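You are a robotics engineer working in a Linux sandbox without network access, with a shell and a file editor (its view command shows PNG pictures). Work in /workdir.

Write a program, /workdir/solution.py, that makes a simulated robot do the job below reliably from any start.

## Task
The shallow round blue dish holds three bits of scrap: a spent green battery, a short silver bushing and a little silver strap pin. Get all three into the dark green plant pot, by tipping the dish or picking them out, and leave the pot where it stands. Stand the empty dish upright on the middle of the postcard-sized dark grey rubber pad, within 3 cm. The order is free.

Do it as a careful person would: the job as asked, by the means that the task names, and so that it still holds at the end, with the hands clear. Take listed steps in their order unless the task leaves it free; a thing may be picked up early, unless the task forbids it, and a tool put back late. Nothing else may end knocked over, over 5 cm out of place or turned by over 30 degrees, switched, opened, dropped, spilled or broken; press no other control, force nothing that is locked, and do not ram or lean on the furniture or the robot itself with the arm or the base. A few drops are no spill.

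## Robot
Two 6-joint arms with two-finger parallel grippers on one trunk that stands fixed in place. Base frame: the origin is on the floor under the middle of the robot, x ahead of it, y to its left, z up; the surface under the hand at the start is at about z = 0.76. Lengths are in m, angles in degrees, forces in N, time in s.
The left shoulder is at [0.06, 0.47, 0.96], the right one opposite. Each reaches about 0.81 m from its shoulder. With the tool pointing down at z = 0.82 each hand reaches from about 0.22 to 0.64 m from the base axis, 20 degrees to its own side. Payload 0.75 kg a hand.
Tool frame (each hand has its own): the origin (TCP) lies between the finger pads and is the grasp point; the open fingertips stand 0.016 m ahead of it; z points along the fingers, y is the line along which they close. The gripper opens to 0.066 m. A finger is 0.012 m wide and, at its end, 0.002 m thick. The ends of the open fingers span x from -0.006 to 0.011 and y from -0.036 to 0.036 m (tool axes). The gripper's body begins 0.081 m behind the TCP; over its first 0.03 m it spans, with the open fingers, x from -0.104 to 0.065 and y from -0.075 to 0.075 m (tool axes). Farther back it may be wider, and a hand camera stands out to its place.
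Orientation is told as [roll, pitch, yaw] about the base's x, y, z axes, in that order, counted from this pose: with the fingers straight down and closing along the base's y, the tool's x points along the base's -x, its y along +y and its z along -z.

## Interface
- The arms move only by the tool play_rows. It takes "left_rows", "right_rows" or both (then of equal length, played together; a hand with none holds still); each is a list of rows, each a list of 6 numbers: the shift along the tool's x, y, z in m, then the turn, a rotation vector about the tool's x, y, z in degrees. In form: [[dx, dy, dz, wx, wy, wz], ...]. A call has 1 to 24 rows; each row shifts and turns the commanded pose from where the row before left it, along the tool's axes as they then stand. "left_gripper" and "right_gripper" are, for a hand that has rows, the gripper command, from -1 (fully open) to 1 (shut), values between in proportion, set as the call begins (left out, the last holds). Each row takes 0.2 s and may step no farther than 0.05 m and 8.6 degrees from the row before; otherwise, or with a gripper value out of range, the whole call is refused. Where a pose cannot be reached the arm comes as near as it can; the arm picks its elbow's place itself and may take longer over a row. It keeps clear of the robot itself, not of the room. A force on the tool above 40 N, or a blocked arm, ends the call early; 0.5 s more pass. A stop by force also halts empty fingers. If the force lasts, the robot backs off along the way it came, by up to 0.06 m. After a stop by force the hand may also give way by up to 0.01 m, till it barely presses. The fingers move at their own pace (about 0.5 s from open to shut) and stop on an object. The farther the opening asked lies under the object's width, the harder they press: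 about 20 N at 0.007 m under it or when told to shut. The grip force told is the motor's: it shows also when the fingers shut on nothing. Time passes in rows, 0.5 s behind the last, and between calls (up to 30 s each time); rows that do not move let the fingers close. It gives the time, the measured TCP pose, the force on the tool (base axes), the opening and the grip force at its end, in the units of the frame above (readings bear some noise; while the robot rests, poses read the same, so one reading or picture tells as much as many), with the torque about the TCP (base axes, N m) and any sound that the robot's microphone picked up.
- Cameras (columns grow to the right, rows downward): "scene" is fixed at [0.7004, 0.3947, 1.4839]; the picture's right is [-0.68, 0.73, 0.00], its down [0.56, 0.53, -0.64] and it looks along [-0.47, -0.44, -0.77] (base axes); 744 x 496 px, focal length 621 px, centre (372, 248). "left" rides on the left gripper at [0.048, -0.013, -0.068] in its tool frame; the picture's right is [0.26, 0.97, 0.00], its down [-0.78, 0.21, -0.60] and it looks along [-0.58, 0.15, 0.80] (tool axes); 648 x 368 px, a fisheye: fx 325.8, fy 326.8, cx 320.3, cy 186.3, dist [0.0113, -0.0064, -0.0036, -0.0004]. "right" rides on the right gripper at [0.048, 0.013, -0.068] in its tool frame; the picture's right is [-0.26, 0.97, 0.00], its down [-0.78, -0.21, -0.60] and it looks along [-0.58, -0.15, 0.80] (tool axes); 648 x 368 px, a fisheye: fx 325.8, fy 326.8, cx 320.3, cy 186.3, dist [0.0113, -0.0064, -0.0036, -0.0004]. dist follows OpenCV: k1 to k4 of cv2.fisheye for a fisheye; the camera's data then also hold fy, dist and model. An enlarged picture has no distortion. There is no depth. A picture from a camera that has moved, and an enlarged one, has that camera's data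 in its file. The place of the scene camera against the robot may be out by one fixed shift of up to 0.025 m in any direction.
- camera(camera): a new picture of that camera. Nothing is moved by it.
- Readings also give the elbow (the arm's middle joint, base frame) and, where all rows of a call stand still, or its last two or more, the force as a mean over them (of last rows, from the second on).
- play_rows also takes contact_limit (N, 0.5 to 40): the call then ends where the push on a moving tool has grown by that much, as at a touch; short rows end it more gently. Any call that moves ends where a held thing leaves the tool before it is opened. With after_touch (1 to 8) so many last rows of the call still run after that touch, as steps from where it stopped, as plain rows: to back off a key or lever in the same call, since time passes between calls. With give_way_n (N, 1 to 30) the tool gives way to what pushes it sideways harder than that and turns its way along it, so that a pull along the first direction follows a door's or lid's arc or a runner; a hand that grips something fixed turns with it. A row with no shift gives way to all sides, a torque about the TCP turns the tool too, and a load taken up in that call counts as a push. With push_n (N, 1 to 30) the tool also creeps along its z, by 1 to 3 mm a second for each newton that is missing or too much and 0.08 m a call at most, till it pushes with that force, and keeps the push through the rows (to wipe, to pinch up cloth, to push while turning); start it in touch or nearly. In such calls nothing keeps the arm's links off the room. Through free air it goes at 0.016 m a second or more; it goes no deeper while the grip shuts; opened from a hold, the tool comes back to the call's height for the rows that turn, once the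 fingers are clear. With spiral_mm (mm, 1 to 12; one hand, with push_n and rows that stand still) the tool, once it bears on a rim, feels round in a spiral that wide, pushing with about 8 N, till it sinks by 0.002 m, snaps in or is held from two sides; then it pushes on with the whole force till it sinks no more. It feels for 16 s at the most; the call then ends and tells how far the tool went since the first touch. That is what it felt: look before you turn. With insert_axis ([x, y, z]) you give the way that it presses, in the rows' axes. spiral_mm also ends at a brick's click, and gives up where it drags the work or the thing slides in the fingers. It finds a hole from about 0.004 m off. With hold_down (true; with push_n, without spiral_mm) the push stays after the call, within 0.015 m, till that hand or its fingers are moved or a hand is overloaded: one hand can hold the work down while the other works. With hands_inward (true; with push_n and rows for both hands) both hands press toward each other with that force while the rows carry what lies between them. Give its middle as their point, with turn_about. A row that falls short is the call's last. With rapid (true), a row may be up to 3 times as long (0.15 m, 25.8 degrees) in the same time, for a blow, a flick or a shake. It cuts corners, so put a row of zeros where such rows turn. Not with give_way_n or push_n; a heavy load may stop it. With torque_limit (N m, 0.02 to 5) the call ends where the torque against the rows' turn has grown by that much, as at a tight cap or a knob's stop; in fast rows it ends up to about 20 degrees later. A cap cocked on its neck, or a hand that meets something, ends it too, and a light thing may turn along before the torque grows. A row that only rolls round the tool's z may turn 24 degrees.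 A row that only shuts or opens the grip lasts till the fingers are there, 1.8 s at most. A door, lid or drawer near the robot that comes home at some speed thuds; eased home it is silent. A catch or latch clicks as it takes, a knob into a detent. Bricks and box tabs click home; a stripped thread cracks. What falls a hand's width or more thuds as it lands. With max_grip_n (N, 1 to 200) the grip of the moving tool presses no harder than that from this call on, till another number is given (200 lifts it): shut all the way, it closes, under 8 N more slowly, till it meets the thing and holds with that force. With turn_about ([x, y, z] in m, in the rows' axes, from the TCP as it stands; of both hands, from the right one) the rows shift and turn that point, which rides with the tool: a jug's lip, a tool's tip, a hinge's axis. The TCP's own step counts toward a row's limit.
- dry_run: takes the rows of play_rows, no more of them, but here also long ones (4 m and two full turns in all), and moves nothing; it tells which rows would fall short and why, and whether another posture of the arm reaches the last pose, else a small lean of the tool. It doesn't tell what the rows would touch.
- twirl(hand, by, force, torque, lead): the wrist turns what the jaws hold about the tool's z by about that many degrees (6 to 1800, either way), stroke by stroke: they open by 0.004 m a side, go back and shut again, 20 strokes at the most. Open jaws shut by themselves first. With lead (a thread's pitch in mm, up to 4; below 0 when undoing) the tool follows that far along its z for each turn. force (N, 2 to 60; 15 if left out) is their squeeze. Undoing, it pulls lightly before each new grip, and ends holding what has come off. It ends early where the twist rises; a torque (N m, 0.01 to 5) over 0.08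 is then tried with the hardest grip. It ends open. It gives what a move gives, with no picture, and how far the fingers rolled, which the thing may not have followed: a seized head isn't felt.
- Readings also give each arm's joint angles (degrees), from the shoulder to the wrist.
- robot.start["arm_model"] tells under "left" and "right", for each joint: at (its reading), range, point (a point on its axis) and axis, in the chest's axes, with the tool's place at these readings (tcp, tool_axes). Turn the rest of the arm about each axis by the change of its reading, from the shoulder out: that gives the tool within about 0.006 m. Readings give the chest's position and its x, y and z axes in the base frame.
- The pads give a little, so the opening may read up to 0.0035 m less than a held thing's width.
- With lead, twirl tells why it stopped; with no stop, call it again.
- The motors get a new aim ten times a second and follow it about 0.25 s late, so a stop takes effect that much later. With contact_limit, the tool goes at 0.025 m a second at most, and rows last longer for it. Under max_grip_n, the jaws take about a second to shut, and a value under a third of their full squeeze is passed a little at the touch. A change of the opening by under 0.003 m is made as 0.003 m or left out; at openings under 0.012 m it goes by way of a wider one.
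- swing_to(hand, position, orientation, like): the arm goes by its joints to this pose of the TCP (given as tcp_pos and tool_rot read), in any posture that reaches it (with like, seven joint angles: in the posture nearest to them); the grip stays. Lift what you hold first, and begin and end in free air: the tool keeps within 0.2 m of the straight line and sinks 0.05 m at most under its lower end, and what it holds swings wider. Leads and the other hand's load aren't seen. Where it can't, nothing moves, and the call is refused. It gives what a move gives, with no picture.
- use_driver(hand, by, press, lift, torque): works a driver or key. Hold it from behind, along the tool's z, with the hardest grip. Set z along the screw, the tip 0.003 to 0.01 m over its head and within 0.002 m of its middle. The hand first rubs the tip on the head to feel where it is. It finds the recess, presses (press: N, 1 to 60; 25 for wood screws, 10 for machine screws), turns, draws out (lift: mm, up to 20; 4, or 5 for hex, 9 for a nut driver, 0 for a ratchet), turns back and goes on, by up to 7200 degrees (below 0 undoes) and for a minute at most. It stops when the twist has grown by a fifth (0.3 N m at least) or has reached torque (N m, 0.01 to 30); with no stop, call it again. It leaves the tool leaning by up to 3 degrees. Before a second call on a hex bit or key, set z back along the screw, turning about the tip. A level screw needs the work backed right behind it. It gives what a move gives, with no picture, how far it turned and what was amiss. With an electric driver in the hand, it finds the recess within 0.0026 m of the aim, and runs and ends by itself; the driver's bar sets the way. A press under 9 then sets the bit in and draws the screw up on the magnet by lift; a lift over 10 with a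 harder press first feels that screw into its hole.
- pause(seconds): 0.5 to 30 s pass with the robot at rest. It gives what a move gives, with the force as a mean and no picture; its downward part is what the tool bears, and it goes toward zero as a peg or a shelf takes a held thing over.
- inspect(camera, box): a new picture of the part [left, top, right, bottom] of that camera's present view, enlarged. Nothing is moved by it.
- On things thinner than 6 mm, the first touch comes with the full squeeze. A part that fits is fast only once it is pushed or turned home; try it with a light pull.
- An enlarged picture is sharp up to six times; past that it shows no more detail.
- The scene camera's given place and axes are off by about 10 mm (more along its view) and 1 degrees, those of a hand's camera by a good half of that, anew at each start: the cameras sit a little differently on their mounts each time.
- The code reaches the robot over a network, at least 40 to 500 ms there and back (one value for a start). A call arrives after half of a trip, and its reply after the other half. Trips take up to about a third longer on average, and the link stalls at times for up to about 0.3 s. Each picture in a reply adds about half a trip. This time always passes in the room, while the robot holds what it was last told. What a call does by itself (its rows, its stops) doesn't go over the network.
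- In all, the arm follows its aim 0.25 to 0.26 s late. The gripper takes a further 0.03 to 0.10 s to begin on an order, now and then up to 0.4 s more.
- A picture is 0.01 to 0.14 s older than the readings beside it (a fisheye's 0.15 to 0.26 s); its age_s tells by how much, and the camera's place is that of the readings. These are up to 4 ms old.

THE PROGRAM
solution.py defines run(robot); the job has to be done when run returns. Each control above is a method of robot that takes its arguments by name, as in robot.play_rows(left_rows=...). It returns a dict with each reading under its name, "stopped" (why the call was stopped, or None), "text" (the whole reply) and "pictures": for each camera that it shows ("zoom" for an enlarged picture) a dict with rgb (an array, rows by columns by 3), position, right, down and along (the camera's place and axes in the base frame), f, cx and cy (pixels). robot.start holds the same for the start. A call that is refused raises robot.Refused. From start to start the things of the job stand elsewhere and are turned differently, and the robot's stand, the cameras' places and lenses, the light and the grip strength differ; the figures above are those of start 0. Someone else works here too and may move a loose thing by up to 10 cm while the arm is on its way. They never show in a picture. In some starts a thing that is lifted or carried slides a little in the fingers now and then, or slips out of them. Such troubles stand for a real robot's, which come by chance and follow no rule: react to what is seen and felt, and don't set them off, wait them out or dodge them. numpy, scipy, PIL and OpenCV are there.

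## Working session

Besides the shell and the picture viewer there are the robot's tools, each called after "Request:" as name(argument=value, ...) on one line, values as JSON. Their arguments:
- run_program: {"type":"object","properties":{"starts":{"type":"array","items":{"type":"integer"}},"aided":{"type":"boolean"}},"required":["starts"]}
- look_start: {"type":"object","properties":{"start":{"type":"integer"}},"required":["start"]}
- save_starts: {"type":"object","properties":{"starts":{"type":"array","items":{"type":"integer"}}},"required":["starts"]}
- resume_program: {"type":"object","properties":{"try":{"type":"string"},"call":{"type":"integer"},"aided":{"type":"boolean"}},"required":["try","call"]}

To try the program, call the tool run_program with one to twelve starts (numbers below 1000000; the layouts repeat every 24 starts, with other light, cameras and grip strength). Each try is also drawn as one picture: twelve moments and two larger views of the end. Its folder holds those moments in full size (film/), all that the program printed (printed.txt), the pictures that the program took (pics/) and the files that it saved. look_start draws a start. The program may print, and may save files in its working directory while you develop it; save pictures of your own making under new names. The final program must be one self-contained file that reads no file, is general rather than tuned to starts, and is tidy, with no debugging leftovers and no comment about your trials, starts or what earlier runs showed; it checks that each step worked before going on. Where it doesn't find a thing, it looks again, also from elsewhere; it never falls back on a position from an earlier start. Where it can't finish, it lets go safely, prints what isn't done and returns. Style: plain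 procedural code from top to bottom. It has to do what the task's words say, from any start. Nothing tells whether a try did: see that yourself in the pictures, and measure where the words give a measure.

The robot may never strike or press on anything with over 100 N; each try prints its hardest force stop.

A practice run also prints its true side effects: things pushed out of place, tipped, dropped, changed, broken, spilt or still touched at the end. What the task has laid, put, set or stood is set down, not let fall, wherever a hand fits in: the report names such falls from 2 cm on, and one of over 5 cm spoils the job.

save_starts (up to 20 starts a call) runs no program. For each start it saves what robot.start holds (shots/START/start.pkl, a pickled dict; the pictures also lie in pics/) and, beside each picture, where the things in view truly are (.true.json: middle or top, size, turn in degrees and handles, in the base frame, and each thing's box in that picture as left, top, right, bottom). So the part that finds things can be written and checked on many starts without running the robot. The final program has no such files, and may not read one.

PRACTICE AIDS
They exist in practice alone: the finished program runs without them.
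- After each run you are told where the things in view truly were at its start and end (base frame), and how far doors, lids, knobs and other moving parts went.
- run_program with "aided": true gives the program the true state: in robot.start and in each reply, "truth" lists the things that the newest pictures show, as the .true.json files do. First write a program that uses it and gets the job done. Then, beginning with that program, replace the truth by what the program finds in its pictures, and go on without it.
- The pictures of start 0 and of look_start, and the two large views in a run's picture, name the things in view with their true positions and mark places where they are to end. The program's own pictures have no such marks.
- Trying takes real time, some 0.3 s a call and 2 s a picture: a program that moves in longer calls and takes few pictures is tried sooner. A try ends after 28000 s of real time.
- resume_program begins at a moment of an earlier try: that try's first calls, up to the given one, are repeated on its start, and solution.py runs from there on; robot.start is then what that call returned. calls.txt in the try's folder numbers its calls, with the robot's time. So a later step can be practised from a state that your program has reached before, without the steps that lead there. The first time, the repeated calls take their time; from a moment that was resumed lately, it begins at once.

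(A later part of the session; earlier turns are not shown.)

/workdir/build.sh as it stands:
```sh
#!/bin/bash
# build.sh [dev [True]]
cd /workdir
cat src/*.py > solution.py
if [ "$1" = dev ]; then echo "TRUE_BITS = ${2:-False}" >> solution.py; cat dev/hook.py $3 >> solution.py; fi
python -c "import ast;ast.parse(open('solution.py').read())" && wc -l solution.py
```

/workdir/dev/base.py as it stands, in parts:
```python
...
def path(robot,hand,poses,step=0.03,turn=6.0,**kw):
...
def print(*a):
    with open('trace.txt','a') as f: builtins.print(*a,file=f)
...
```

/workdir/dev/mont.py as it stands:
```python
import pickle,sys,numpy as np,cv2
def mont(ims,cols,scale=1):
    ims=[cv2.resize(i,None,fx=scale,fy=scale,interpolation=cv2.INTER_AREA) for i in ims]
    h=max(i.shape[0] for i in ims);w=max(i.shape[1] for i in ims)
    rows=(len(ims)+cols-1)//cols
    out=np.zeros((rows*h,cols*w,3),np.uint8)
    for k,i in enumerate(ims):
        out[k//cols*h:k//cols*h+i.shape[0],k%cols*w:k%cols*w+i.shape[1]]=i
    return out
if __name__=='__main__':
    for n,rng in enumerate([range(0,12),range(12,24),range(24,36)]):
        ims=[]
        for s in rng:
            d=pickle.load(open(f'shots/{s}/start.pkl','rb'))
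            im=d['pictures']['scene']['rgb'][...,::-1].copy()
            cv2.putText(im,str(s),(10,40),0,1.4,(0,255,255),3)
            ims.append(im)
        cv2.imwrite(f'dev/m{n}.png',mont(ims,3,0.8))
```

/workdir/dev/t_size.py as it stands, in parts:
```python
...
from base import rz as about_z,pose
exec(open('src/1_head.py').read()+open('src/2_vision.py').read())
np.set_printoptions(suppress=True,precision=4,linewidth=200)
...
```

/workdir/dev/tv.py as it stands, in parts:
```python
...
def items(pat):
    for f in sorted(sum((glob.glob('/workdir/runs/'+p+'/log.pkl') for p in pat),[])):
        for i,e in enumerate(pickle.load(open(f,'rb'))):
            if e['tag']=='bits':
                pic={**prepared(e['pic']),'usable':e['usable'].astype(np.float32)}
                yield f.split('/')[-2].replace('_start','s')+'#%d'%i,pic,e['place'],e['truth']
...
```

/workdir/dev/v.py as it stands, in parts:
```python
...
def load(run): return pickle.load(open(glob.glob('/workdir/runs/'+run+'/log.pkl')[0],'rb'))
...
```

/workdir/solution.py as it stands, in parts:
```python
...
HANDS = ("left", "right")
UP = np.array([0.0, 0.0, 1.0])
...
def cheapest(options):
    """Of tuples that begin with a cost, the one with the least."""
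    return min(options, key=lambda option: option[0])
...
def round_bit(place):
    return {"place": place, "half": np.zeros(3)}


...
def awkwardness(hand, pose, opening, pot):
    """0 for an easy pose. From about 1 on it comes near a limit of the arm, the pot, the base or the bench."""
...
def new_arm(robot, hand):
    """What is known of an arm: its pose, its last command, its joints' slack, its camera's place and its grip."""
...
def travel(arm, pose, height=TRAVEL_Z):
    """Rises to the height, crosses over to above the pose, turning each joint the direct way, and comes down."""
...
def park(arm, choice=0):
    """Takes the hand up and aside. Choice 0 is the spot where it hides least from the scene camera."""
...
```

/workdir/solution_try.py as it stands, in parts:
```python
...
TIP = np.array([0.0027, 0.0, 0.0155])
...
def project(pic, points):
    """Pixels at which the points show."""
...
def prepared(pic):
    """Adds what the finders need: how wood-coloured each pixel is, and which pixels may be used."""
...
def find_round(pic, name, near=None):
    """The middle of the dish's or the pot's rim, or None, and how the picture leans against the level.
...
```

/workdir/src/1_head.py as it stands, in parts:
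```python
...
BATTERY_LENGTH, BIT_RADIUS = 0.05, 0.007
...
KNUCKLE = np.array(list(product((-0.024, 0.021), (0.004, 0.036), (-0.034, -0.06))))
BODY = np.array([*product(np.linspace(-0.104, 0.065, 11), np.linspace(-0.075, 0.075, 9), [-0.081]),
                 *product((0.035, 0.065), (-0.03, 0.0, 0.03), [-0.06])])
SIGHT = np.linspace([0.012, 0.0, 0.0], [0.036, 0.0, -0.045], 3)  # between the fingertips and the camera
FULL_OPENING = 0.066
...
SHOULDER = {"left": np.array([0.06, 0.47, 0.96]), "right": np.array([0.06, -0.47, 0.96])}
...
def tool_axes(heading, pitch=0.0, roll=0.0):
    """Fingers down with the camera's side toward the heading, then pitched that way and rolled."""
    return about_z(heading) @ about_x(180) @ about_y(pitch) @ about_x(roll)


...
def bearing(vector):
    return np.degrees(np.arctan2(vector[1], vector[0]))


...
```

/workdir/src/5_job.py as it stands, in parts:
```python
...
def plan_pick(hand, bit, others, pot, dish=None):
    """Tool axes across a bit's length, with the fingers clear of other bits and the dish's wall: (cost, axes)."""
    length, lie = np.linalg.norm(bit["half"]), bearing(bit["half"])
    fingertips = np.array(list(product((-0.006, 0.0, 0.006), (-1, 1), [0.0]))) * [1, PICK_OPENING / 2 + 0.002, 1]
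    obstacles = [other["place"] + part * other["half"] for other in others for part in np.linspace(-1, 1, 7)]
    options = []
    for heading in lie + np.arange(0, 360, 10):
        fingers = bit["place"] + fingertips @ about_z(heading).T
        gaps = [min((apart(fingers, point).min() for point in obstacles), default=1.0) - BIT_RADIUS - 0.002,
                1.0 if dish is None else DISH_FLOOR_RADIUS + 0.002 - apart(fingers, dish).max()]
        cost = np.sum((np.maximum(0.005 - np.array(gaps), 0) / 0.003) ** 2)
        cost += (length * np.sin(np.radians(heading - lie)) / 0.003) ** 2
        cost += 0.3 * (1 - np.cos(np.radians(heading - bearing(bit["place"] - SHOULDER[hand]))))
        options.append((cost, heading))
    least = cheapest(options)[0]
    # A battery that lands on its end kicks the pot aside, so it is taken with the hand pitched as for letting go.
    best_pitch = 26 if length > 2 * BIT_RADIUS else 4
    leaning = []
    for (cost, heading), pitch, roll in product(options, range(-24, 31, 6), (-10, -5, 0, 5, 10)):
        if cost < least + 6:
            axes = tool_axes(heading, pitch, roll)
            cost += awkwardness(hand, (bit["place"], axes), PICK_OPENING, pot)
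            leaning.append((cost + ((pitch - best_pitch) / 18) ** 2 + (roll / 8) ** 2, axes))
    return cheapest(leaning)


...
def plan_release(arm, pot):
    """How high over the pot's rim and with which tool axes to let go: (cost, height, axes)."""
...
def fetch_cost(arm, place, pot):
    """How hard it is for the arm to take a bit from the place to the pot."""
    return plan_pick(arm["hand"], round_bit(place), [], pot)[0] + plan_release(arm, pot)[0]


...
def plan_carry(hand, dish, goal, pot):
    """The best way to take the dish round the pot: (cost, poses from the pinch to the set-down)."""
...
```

```bash
cd /workdir && sed -n 1,62p runs/023_start71/trace.txt | cut -c1-210 | grep -v plan_release; ls runs/023_start71/film
```

```text
   0.0 mount [ 2.5  1.1 -0. ] (1.0, 0.78)
   1.3 mount [  3.4   3.5 -10.2] (1.0, 0.91)
   7.6   go l [0.31 0.47 1.03] err [-1.6 -0.3 -4.4] deg [-0.   0.8  0. ] q [ -0.  -8. 103.  -0.  87.  -0.] st 0.379 F [10.8, -1.0, 5.5] w 0.066 
   7.6 park -> None
  11.7   go r [ 0.31 -0.47  1.03] err [-1.5 -0.5 -4.5] deg [-0.1  1.   0.1] q [ -0.  -8. 102.  -0.  87.  -0.] st 0.379 F [12.5, 1.0, 6.1] w 0.066 
  11.7 park -> None
  11.7 see#0 scene dish [0.4406 0.0111 0.7835] lean [-0.  0.] (1.0, 1.0) vs true [ -9. -19.  -1.]
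  11.7 see#0 scene pot [ 0.426  -0.1764  0.845 ] lean [ 0. -0.] (1.0, 1.0) vs true [-10. -20.   0.]
  11.7 find_pad -> [ 0.2957 -0.0465  0.762 ]
  11.7 park -> None
  11.7 handiest -> (1.16, 'right')
  17.2   grip 0.066 -> 0.066 drift [-0.8 -0.3 -0.4]
  29.0   go r [0.441 0.011 0.895] err [-2.  -0.8 -5.5] deg [-0.6  0.2 -0.1] q [  57.   52.   50.  -17.   59. -138.] st 0.549 F [1.5, 1.8, 5.5] w 0.066 
  29.0 mount [ 0.   0.  -0.1] (1.0, 1.0)
  29.0 see#1 hand dish [0.4484 0.0334 0.783 ] lean [-1.1 -1.4] (1.0, 1.0) vs true [-2.  3. -1.]
  29.0 see#2 scene dish [0.4406 0.0111 0.7835] lean [-0.  0.] (1.0, 1.0) vs true [ -9. -19.  -1.]
  29.0 see#2 scene pot [ 0.4262 -0.1764  0.845 ] lean [0. 0.] (1.0, 1.0) vs true [-10. -20.   0.]
  31.6   go r [0.448 0.033 0.895] err [-1.4 -0.5 -4.9] deg [-0.3  0.4  0. ] q [  58.   55.   47.  -21.   56. -136.] st 0.556 F [-10.0, -17.1, 0.8] w 0.066 
  31.6 see#3 hand dish [0.4518 0.0315 0.784 ] lean [-0.2 -0.5] (0.96, 1.0) vs true [2. 1. 0.]
  31.6 see#4 scene dish [0.4406 0.0111 0.7835] lean [-0.  0.] (1.0, 1.0) vs true [ -9. -19.  -1.]
  31.6 see#4 scene pot [ 0.426  -0.1764  0.845 ] lean [ 0. -0.] (1.0, 1.0) vs true [-10. -20.   0.]
  31.6 bits#5 [0.4518 0.0315 0.7672] 0.039 [0.62, 0.48] [(array([13. ,  1.3]), array([-1., 18.])), (array([-17. , -17.4]), array([-0., -0.])), (array([-17.,  14.]), array([-0.,  0.]))] true [array([12.,  0.]), 
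  31.6 plan_pick 3.38 [1.   0.02 0.08] [ 0.07  0.41 -0.91]
  31.6 plan_pick 3.86 [ 0.62 -0.78  0.08] [ 0.29  0.13 -0.95]
  31.6 plan_pick 6.69 [0.94 0.29 0.17] [ 0.06  0.35 -0.94]
  35.5   grip 0.025 -> 0.0252 drift [1.1 1.1 0.9]
  51.4   go r [0.465 0.033 0.811] err [ 0.2 -0.8 -1.8] deg [-0.   0.  -0.3] q [ 46.  66.  40.  17.  55. 128.] st 0.569 F [3.6, 3.6, 4.9] w 0.0252 
  52.7   go r [0.465 0.033 0.811] err [-0.5 -1.1 -2.8] deg [-0.2  0.3 -0.2] q [ 46.  66.  40.  17.  55. 128.] st 0.569 F [-12.3, -13.4, 2.1] w 0.0252 
  52.7 see#6 hand dish [0.448  0.0302 0.7791] lean [-0.4 -2.1] (0.68, 1.0) vs true [-2.  0. -5.]
  54.7   go r [0.461 0.032 0.79 ] err [-0.4  0.4 -0.2] deg [-0.3  0.1  0. ] q [ 47.  67.  42.  17.  52. 127.] st 0.566 F [1.3, 1.0, 4.3] w 0.0252 
  54.7 see#7 hand dish [0.4475 0.0308 0.7794] lean [-0.7 -2.4] (0.68, 1.0) vs true [-3.  1. -5.]
  54.7 home_in -> [0.4475 0.0308 0.7794]
  56.9   go r [0.46  0.032 0.767] err [ 1.4  8.6 20.2] deg [ 1.6 -1.2  0.4] q [ 47.  67.  42.  18.  50. 125.] st 0.566 F [12.5, 15.8, 18.4] w 0.0252 
  58.3   grip 0.0 -> 0.0 drift [-0.5  0.9  0.4]
  58.3 pick_from_dish -> False
  59.8   grip 0.025 -> 0.025 drift [ 0.  -0.3 -0.2]
  62.4   go r [0.454 0.006 0.86 ] err [0.  0.1 1.3] deg [0.2 0.  0.3] q [ 45.  54.  53.  19.  52. 123.] st 0.542 F [17.3, 18.0, -4.6] w 0.025 
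  66.4   go r [0.455 0.006 0.915] err [-0.7 -1.1 -1.2] deg [-0.2 -0.   0.2] q [ 45.  51.  48.  17.  60. 126.] st 0.553 F [-1.0, -0.5, -9.0] w 0.025 
  73.7   go r [ 0.31 -0.47  1.03] err [ 0.2  0.6 -1.6] deg [-0.2  0.1 -0.2] q [  0.  -9. 102.  -0.  87.   1.] st 0.380 F [2.7, 1.1, -9.6] w 0.025 
  73.7 park -> None
  73.7 handiest -> (1.67, 'left')
  75.0   grip 0.066 -> 0.066 drift [-1.6  1.   0.9]
  84.9   go l [0.452 0.031 0.895] err [-1.5  2.1 -6.9] deg [0.9 0.4 0.1] q [-56.  52.  51.  23.  66. 115.] st 0.548 F [3.2, -3.9, 6.5] w 0.066 
  84.9 mount [ 0.   0.  -0.2] (1.0, 0.92)
  84.9 see#8 hand dish [0.4479 0.0325 0.7818] lean [-0.2  0.2] (1.0, 1.0) vs true [-2.  3. -2.]
  84.9 see#9 scene dish [0.4406 0.0111 0.7835] lean [-0.  0.] (1.0, 1.0) vs true [ -9. -19.  -1.]
  84.9 see#9 scene pot [ 0.4254 -0.1813  0.845 ] lean [ 0. -0.] (1.0, 1.0) vs true [-10. -20.   0.]
  84.9 bits#10 [0.4479 0.0325 0.765 ] 0.039 [0.66, 0.46] [(array([13. ,  0.4]), array([-0., 18.])), (array([-14.7, -16.3]), array([0., 0.])), (array([-17. ,  15.1]), array([-0.,  0.]))] true [array([12.,  0.]),
  84.9 plan_pick 0.29 [-1.   -0.03  0.  ] [ 0.01 -0.21 -0.98]
  84.9 plan_pick 1.29 [-0.77  0.63 -0.09] [-0.   -0.14 -0.99]
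  84.9 plan_pick 1.57 [0.64 0.77 0.  ] [ 0.  0. -1.]
  89.1   grip 0.025 -> 0.025 drift [-0.2 -0.1 -2.7]
 104.0   go l [0.461 0.033 0.809] err [-1.7  1.4 -3.4] deg [0.2 0.4 0.1] q [ -44.   62.   45.   -9.   65. -133.] st 0.560 F [4.6, -4.0, 6.1] w 0.025 
 105.2   go l [0.461 0.033 0.809] err [-0.   2.6 -3.8] deg [0.4 0.  0. ] q [ -44.   62.   45.   -9.   65. -133.] st 0.560 F [-12.5, 13.8, 1.3] w 0.025 
 105.2 see#11 hand dish [0.4502 0.0324 0.7849] lean [-1.2  1.3] (0.73, 0.99) vs true [0. 2. 1.]
 106.8   go l [0.463 0.033 0.796] err [-1.3  0.7 -1.9] deg [ 0.1  0.2 -0. ] q [ -44.   63.   44.   -9.   64. -132.] st 0.561 F [-17.7, 16.5, 3.3] w 0.025 
 106.8 see#12 hand dish [0.4508 0.0324 0.7847] lean [-1.2  1.5] (0.73, 1.0) vs true [1. 2. 1.]
 108.3   go l [0.464 0.033 0.796] err [-1.4  0.3 -1.6] deg [ 0.1  0.2 -0. ] q [ -44.   64.   44.   -9.   64. -132.] st 0.562 F [-19.7, 18.1, 1.7] w 0.025 
00_0s.png
01_23s.png
02_32s.png
03_58s.png
04_86s.png
05_116s.png
06_141s.png
07_169s.png
08_205s.png
09_254s.png
10_280s.png
11_324s.png
```

View /workdir/runs/023_start71/film.png

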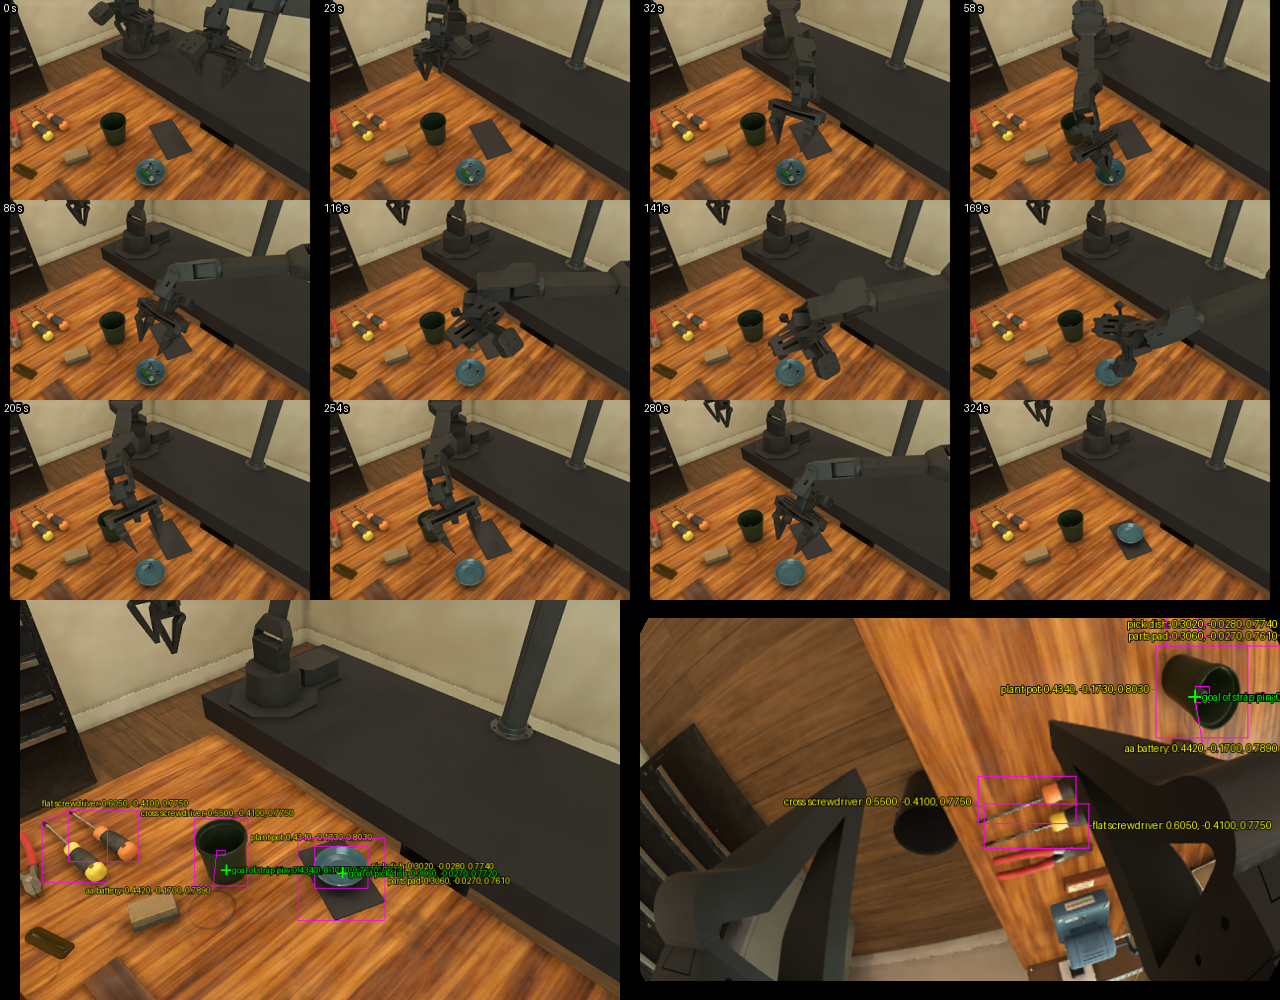

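```bash
cd /workdir && python - <<'EOF'
import sys;sys.path.insert(0,'dev')
from mont import mont
import cv2
ims=[]
for n in ('03_58s','05_116s','06_141s','07_169s'):
    im=cv2.imread('runs/023_start71/film/%s.png'%n);print(im.shape);h,w=im.shape[:2]
    ims.append(im[int(h*.25):,int(w*.2):int(w*.75)])
cv2.imwrite('dev/a.png',mont(ims,2,700/ims[0].shape[1]))
EOF
```

```text
(400, 640, 3)
(400, 640, 3)
(400, 640, 3)
(400, 640, 3)
```

View /workdir/dev/a.png

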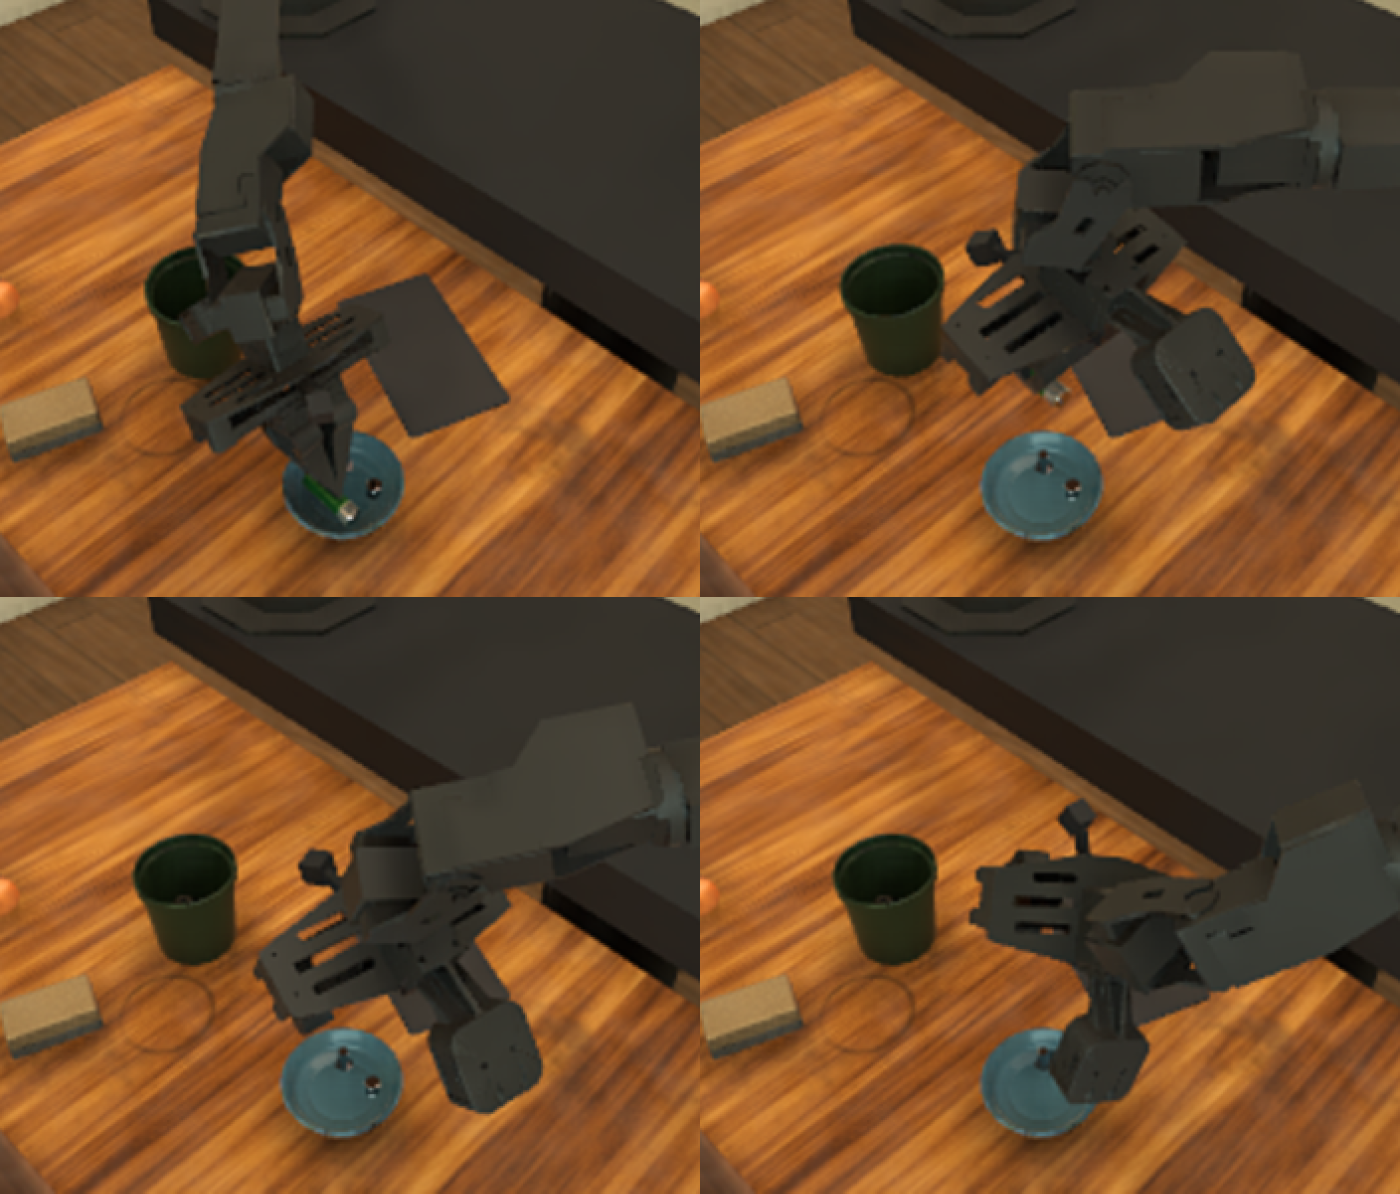

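```bash
cd /workdir && cat solution_v020.py > solution.py && cat >> solution.py <<'EOF'

import pickle
def run(robot):
    arms = [new_arm(robot, h) for h in HANDS]
    for a in arms: park(a)
    arm = arms[0]; cam = np.array(robot.start["pictures"]["scene"]["position"]); out = []
    mid = np.array([0.36, 0.06, 0.98]); v = (mid - cam) / np.linalg.norm(mid - cam)
    e1 = np.cross(v, UP); e1 /= np.linalg.norm(e1); e2 = np.cross(v, e1)
    for kind in ("y", "x"):
        opts = []
        for a in range(0, 360, 5):
            z = np.cos(np.radians(a)) * e1 + np.sin(np.radians(a)) * e2
            for s in (1, -1):
                axes = np.stack([np.cross(s * v, z), s * v, z], 1) if kind == "y" else np.stack([-v, np.cross(z, -v), z], 1) * [s, s, 1]
                tip = mid + 0.1 * z
                opts.append((awkwardness("left", (tip, axes), 0.066, np.zeros(3)) + z[2] * 0.1, (tip, axes)))
        c, pose = cheapest(opts); print(kind, c)
        travel(arm, pose, 0.98)
        p = robot.camera(camera="scene")["pictures"]["scene"]
        out.append((p, arm["pose"]))
    park(arm)
    pickle.dump(out, open("probe.pkl", "wb"))
EOF
```

```text
(no output)
```

Request:
run_program(starts=[69], aided=true)

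```text
start 69: the program ran to its end; ended at 36 s after 11 calls; force stops 0; side effects: none; picture: runs/024_start69/film.png
truly, at the start (base frame, m): aa battery middle [0.462, 0.03, 0.774], turned -90.0 degrees; plant pot middle [0.4, -0.089, 0.803], turned -137.0 degrees; tuner bushing middle [0.434, 0.014, 0.775], turned -90.0 degrees; strap pin middle [0.434, 0.046, 0.772], turned -90.0 degrees; pick dish middle [0.45, 0.03, 0.772], turned -90.0 degrees; parts pad middle [0.286, 0.057, 0.761], turned 20.0 degrees; sanding block middle [0.57, -0.18, 0.773], turned -20.0 degrees; cross screwdriver middle [0.55, -0.41, 0.775], turned -82.0 degrees; buffing cloth middle [0.603, 0.228, 0.763], its own corners [[0.496, 0.325, 0.763], [0.504, 0.128, 0.763], [0.703, 0.135, 0.763], [0.695, 0.332, 0.763]], 100% lying open
truly, at the end (base frame, m): aa battery middle [0.462, 0.03, 0.774], turned -90.0 degrees; plant pot middle [0.4, -0.089, 0.803], turned -137.0 degrees; tuner bushing middle [0.434, 0.014, 0.775], turned -90.0 degrees; strap pin middle [0.434, 0.046, 0.772], turned -90.0 degrees; pick dish middle [0.45, 0.03, 0.772], turned -90.0 degrees; parts pad middle [0.286, 0.057, 0.761], turned 20.0 degrees; cross screwdriver middle [0.55, -0.41, 0.775], turned -82.0 degrees; flat screwdriver middle [0.605, -0.41, 0.775], turned -86.0 degrees
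y -0.053704361146865276
x -0.053704361146865276
```

```bash
cd /workdir && cat > dev/t_body.py <<'EOF'
import sys;sys.path.insert(0,'/workdir/dev')
from v import *
out=pickle.load(open('runs/024_start69/probe.pkl','rb'));ims=[]
st=prepared(pickle.load(open('shots/21/start.pkl','rb'))['pictures']['scene'])
import json
p=json.load(open('runs/022_start69/pics/000_scene.json'));p={k:(np.array(v) if k in('position','right','down','along') else v) for k,v in p.items()};p['rgb']=cv2.imread('runs/022_start69/pics/000_scene.png')[...,::-1]
off=np.array([0.45,0.03,0.7835])-find_round(prepared(p),'dish')[0];print(off)
for k,(pic,(tip,axes)) in enumerate(out):
    pic={**pic,'position':np.array(pic['position'])+off}
    u,z=np.meshgrid(np.arange(-0.18,0.12,0.0004),np.arange(-0.26,0.04,0.0004))
    P=np.stack([u,0*u,z],-1) if k==0 else np.stack([0*u-0.1,u,z],-1)
    im=cv2.remap(np.ascontiguousarray(pic['rgb'][...,::-1]),project(pic,(P-TIP)@axes.T+tip).astype(np.float32),None,cv2.INTER_CUBIC)
    im=(255*(im/255.)**0.6).astype(np.uint8)
    for a in np.arange(-0.18,0.121,0.02):
        x=int((a+0.18)/0.0004);cv2.line(im,(x,0),(x,750),(255,255,255),1);cv2.putText(im,'%.0f'%(a*1000),(x+2,12),0,0.4,(0,255,255),1)
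    for a in np.arange(-0.26,0.041,0.02):
        y=int((a+0.26)/0.0004);cv2.line(im,(0,y),(750,y),(255,255,255),1);cv2.putText(im,'%.0f'%(a*1000),(2,y-2),0,0.4,(0,255,255),1)
    ims.append(im)
cv2.imwrite('dev/a.png',mont(ims,2))
EOF
python dev/t_body.py
```

```text
[ 0.02015804 -0.00400027  0.        ]
```

View /workdir/dev/a.png

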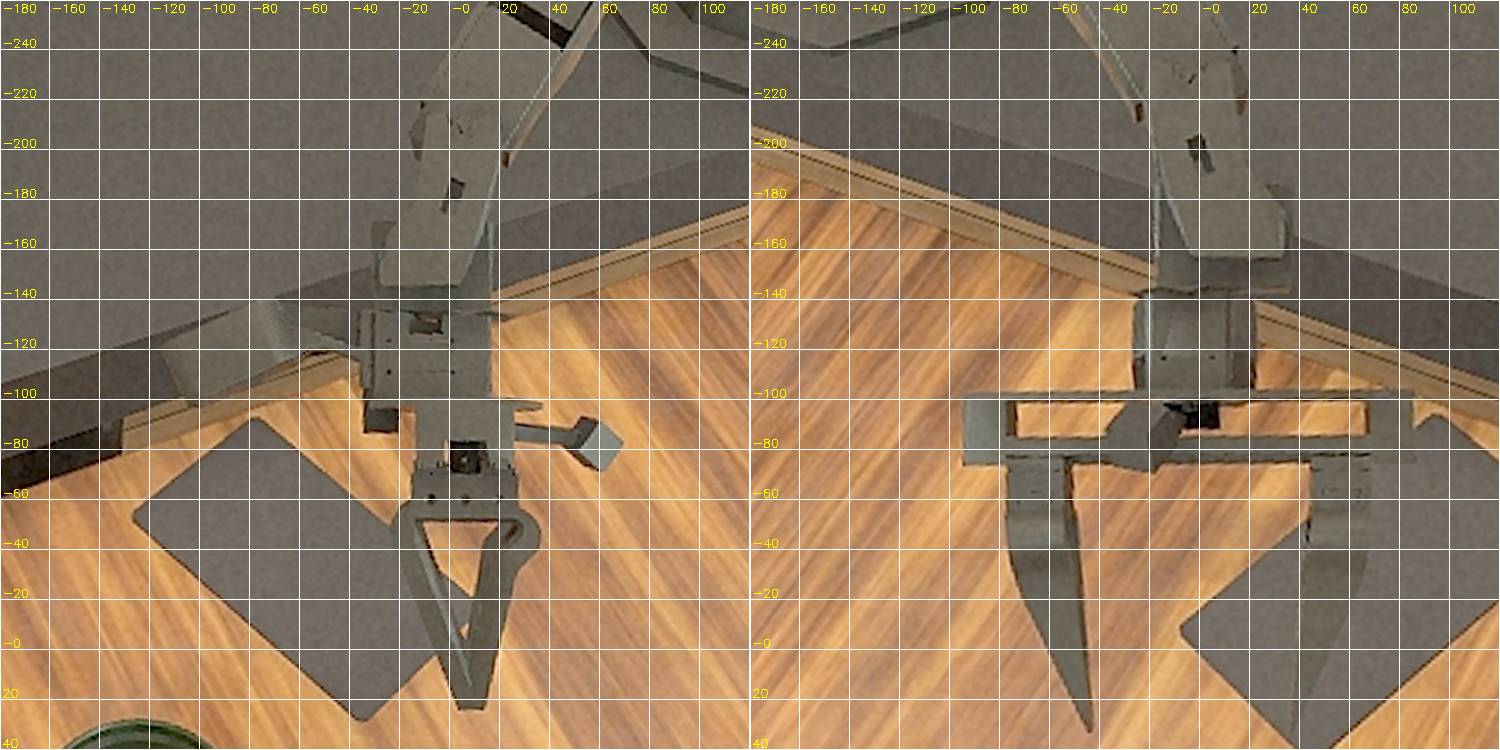

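```bash
cd /workdir && python - <<'EOF'
p='src/5_job.py';s=open(p).read()
old='''    best_pitch = 26 if length > 2 * BIT_RADIUS else 4
'''
new='''    best_pitch, leeway = (28, 36) if length > 2 * BIT_RADIUS else (4, 18)
'''
assert old in s; s=s.replace(old,new)
old='((pitch - best_pitch) / 18) ** 2'; assert old in s; s=s.replace(old,'((pitch - best_pitch) / leeway) ** 2'); open(p,'w').write(s)
p='src/1_head.py';s=open(p).read()
old='''BODY = np.array([*product(np.linspace(-0.104, 0.065, 11), np.linspace(-0.075, 0.075, 9), [-0.081]),
                 *product((0.035, 0.065), (-0.03, 0.0, 0.03), [-0.06])])
'''
new='''BODY = np.array([*product(np.linspace(-0.104, 0.065, 11), np.linspace(-0.075, 0.075, 9), [-0.081]),  # its front
                 *product(np.linspace(-0.04, 0.04, 5), (-0.075, 0.075), [-0.111]),                   # its sides
                 *product([-0.104], np.linspace(-0.03, 0.03, 5), [-0.105]),                          # the motor
                 *product([-0.118], np.linspace(-0.03, 0.03, 5), [-0.13]),
                 *product((0.035, 0.065), (-0.03, 0.0, 0.03), [-0.06])])                             # the camera
'''
assert old in s; s=s.replace(old,new); open(p,'w').write(s)
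EOF
./build.sh
cat > dev/t_plan.py <<'EOF'
import pickle,glob,json,importlib.util,numpy as np,time
def mod(p):
    s=importlib.util.spec_from_file_location('m',p);m=importlib.util.module_from_spec(s);s.loader.exec_module(m);return m
A,B=mod('/workdir/solution_v020.py'),mod('/workdir/solution.py')
pit=lambda ax:np.degrees(np.arcsin(ax[2,0]))
for n in range(24):
    T={}
    for f in sum((glob.glob('/workdir/shots/%d/**/*.true.json'%m,recursive=True) for m in (n,n+24)),[]):
        j=json.load(open(f))
        for t in (j if isinstance(j,list) else j.get('things',[])): T[t['name']]=t
    dish=np.append(T['pick dish']['centre'][:2],0.7835);pot=np.append(T['plant pot']['centre'][:2],0.845);fl=dish-A.DISH_DEPTH*A.UP
    pad=np.append(T['parts pad']['centre'][:2],0.7835)
    bat={'place':fl+[0.012,0,0],'half':np.array([0,0.018,0])};oth=[A.round_bit(fl+[-0.016,s*0.016,0]) for s in(-1,1)]
    line='%2d'%n
    c=[min((M.plan_carry(h,dish,pad,pot)+(h,) for h in A.HANDS),key=lambda o:o[0]) for M in (A,B)]
    line+=' carry %.1f%s(now %.1f) %.1f%s'%(c[0][0],c[0][2][0],max(B.awkwardness(c[0][2],p,0.026,pot) for p in c[0][1]),c[1][0],c[1][2][0])
    for h in A.HANDS:
        arm={'hand':h,'opening':0.013,'pose':(A.SHOULDER[h]+[0.25,0,0.07],A.tool_axes(180))}
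        fc=[M.fetch_cost(arm,fl,pot) for M in (A,B)]
        if fc[0]>4: continue
        line+=' | %s fetch %.1f %.1f rel'%(h[0],*fc)
        for M in (A,B):
            r=M.plan_release(arm,pot);line+=' %2.0f/%.0f'%(pit(r[2]),r[1]*100)
        for M in (A,B):
            c,ax=M.plan_pick(h,bat,oth,pot,dish)
            line+=' (%4.0f p%3.0f aw %.1f)'%(M.bearing(ax[:,0]),pit(ax),B.awkwardness(h,(bat['place'],ax),0.025,pot))
    print(line)
EOF
OMP_NUM_THREADS=1 python dev/t_plan.py
```

```text
1152 solution.py
 0 carry 0.1l(now 0.0) 0.1l | l fetch 1.1 1.1 rel 45/1 45/1 ( -90 p  6 aw 0.0) ( -90 p 24 aw 0.0)
 1 carry 0.1l(now 0.0) 0.1l | l fetch 0.8 0.8 rel 35/1 35/1 ( -90 p  6 aw 0.0) ( -90 p 24 aw 0.0)
 2 carry 0.1l(now 0.0) 0.1l | l fetch 0.8 0.8 rel 35/1 35/1 ( -90 p  6 aw 0.0) ( -90 p 24 aw 0.0)
 3 carry 0.1l(now 0.0) 0.1l | l fetch 0.8 0.8 rel 35/1 35/1 ( -90 p  6 aw 0.0) ( -90 p 24 aw 0.0)
 4 carry 0.1l(now 0.0) 0.1l | l fetch 1.0 1.0 rel 35/1 35/1 ( -90 p 12 aw 0.1) ( -90 p 24 aw 0.0) | r fetch 2.8 2.8 rel 25/1 25/1 ( -90 p-18 aw 0.5) ( -90 p-24 aw 0.8)
 5 carry 0.1l(now 0.1) 0.1l | l fetch 1.2 1.2 rel 50/1 50/1 ( -90 p  6 aw 0.0) ( -90 p 24 aw 0.0)
 6 carry 0.1l(now 0.0) 0.1l | l fetch 1.0 1.0 rel 45/1 45/1 ( -90 p  6 aw 0.0) ( -90 p 24 aw 0.0)
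 7 carry 0.6l(now 0.0) 0.6l | l fetch 0.7 0.7 rel 25/1 25/1 ( -90 p  6 aw 0.0) ( -90 p 24 aw 0.0)
 8 carry 0.1l(now 0.0) 0.1l | l fetch 1.5 1.5 rel 55/1 55/1 ( -90 p 12 aw 0.1) ( -90 p 24 aw 0.0) | r fetch 1.9 1.9 rel 25/1 25/1 ( -90 p-24 aw 0.3) ( -90 p-24 aw 0.3)
 9 carry 0.2l(now 0.0) 0.2l | l fetch 1.3 1.3 rel 50/1 50/1 ( -90 p  6 aw 0.0) ( -90 p 24 aw 0.0)
10 carry 1.4l(now 0.2) 1.4l | l fetch 1.2 1.2 rel 40/1 40/1 ( -90 p 12 aw 0.1) ( -90 p 24 aw 0.0) | r fetch 3.7 3.7 rel 25/1 25/1 ( -90 p-12 aw 25.4) ( -90 p-12 aw 25.4)
11 carry 0.1l(now 0.0) 0.1l | l fetch 0.9 0.9 rel 35/1 35/1 ( -90 p  6 aw 0.0) ( -90 p 24 aw 0.0)
12 carry 0.1l(now 0.0) 0.1l | l fetch 1.2 1.2 rel 50/1 50/1 ( -90 p  6 aw 0.0) ( -90 p 24 aw 0.0)
13 carry 0.1l(now 0.1) 0.1l | l fetch 1.3 1.3 rel 50/1 50/1 ( -90 p  6 aw 0.0) ( -90 p 24 aw 0.0)
14 carry 0.1l(now 0.0) 0.1l | l fetch 0.9 0.9 rel 40/1 40/1 ( -90 p  6 aw 0.0) ( -90 p 24 aw 0.0)
15 carry 0.2l(now 0.0) 0.2l | l fetch 0.7 0.7 rel 25/1 25/1 ( -90 p  6 aw 0.0) ( -90 p 24 aw 0.0)
16 carry 0.1l(now 0.0) 0.1l | l fetch 0.8 0.8 rel 35/1 35/1 ( -90 p  6 aw 0.0) ( -90 p 24 aw 0.0)
17 carry 1.7l(now 0.6) 1.7l | l fetch 1.1 1.1 rel 40/1 40/1 ( -90 p 12 aw 0.1) ( -90 p 24 aw 0.0)
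18 carry 0.1l(now 0.1) 0.1l | l fetch 0.8 0.8 rel 35/1 35/1 ( -90 p  6 aw 0.0) ( -90 p 24 aw 0.0)
19 carry 0.1l(now 0.0) 0.1l | l fetch 2.0 2.0 rel 65/1 65/1 ( -90 p 12 aw 0.1) ( -90 p 24 aw 0.0) | r fetch 1.8 1.8 rel 25/1 25/1 ( -90 p-24 aw 0.3) ( -90 p-24 aw 0.3)
20 carry 0.1l(now 0.1) 0.1l | l fetch 0.9 0.9 rel 40/1 40/1 ( -90 p  6 aw 0.0) ( -90 p 24 aw 0.0)
21 carry 0.2l(now 0.0) 0.2l | l fetch 1.0 1.0 rel 35/1 35/1 ( -90 p 12 aw 0.1) ( -90 p 24 aw 0.0)
22 carry 0.1l(now 0.0) 0.1l | l fetch 1.4 1.4 rel 50/1 50/1 ( -90 p  6 aw 0.0) ( -90 p 24 aw 0.0)
23 carry 0.1l(now 0.0) 0.1l | l fetch 1.7 1.7 rel 60/1 60/1 ( -90 p 12 aw 0.1) ( -90 p 24 aw 0.0) | r fetch 1.8 1.8 rel 25/1 25/1 (  90 p 18 aw 6.5) ( -90 p-24 aw 0.3)
```

```bash
cd /workdir && ./build.sh && cp solution.py solution_v025.py && grep -cE "truth|pickle|open\(|TRUE_" solution.py; awk 'length>120' solution.py | wc -l
```

```text
1152 solution.py
0
0
```

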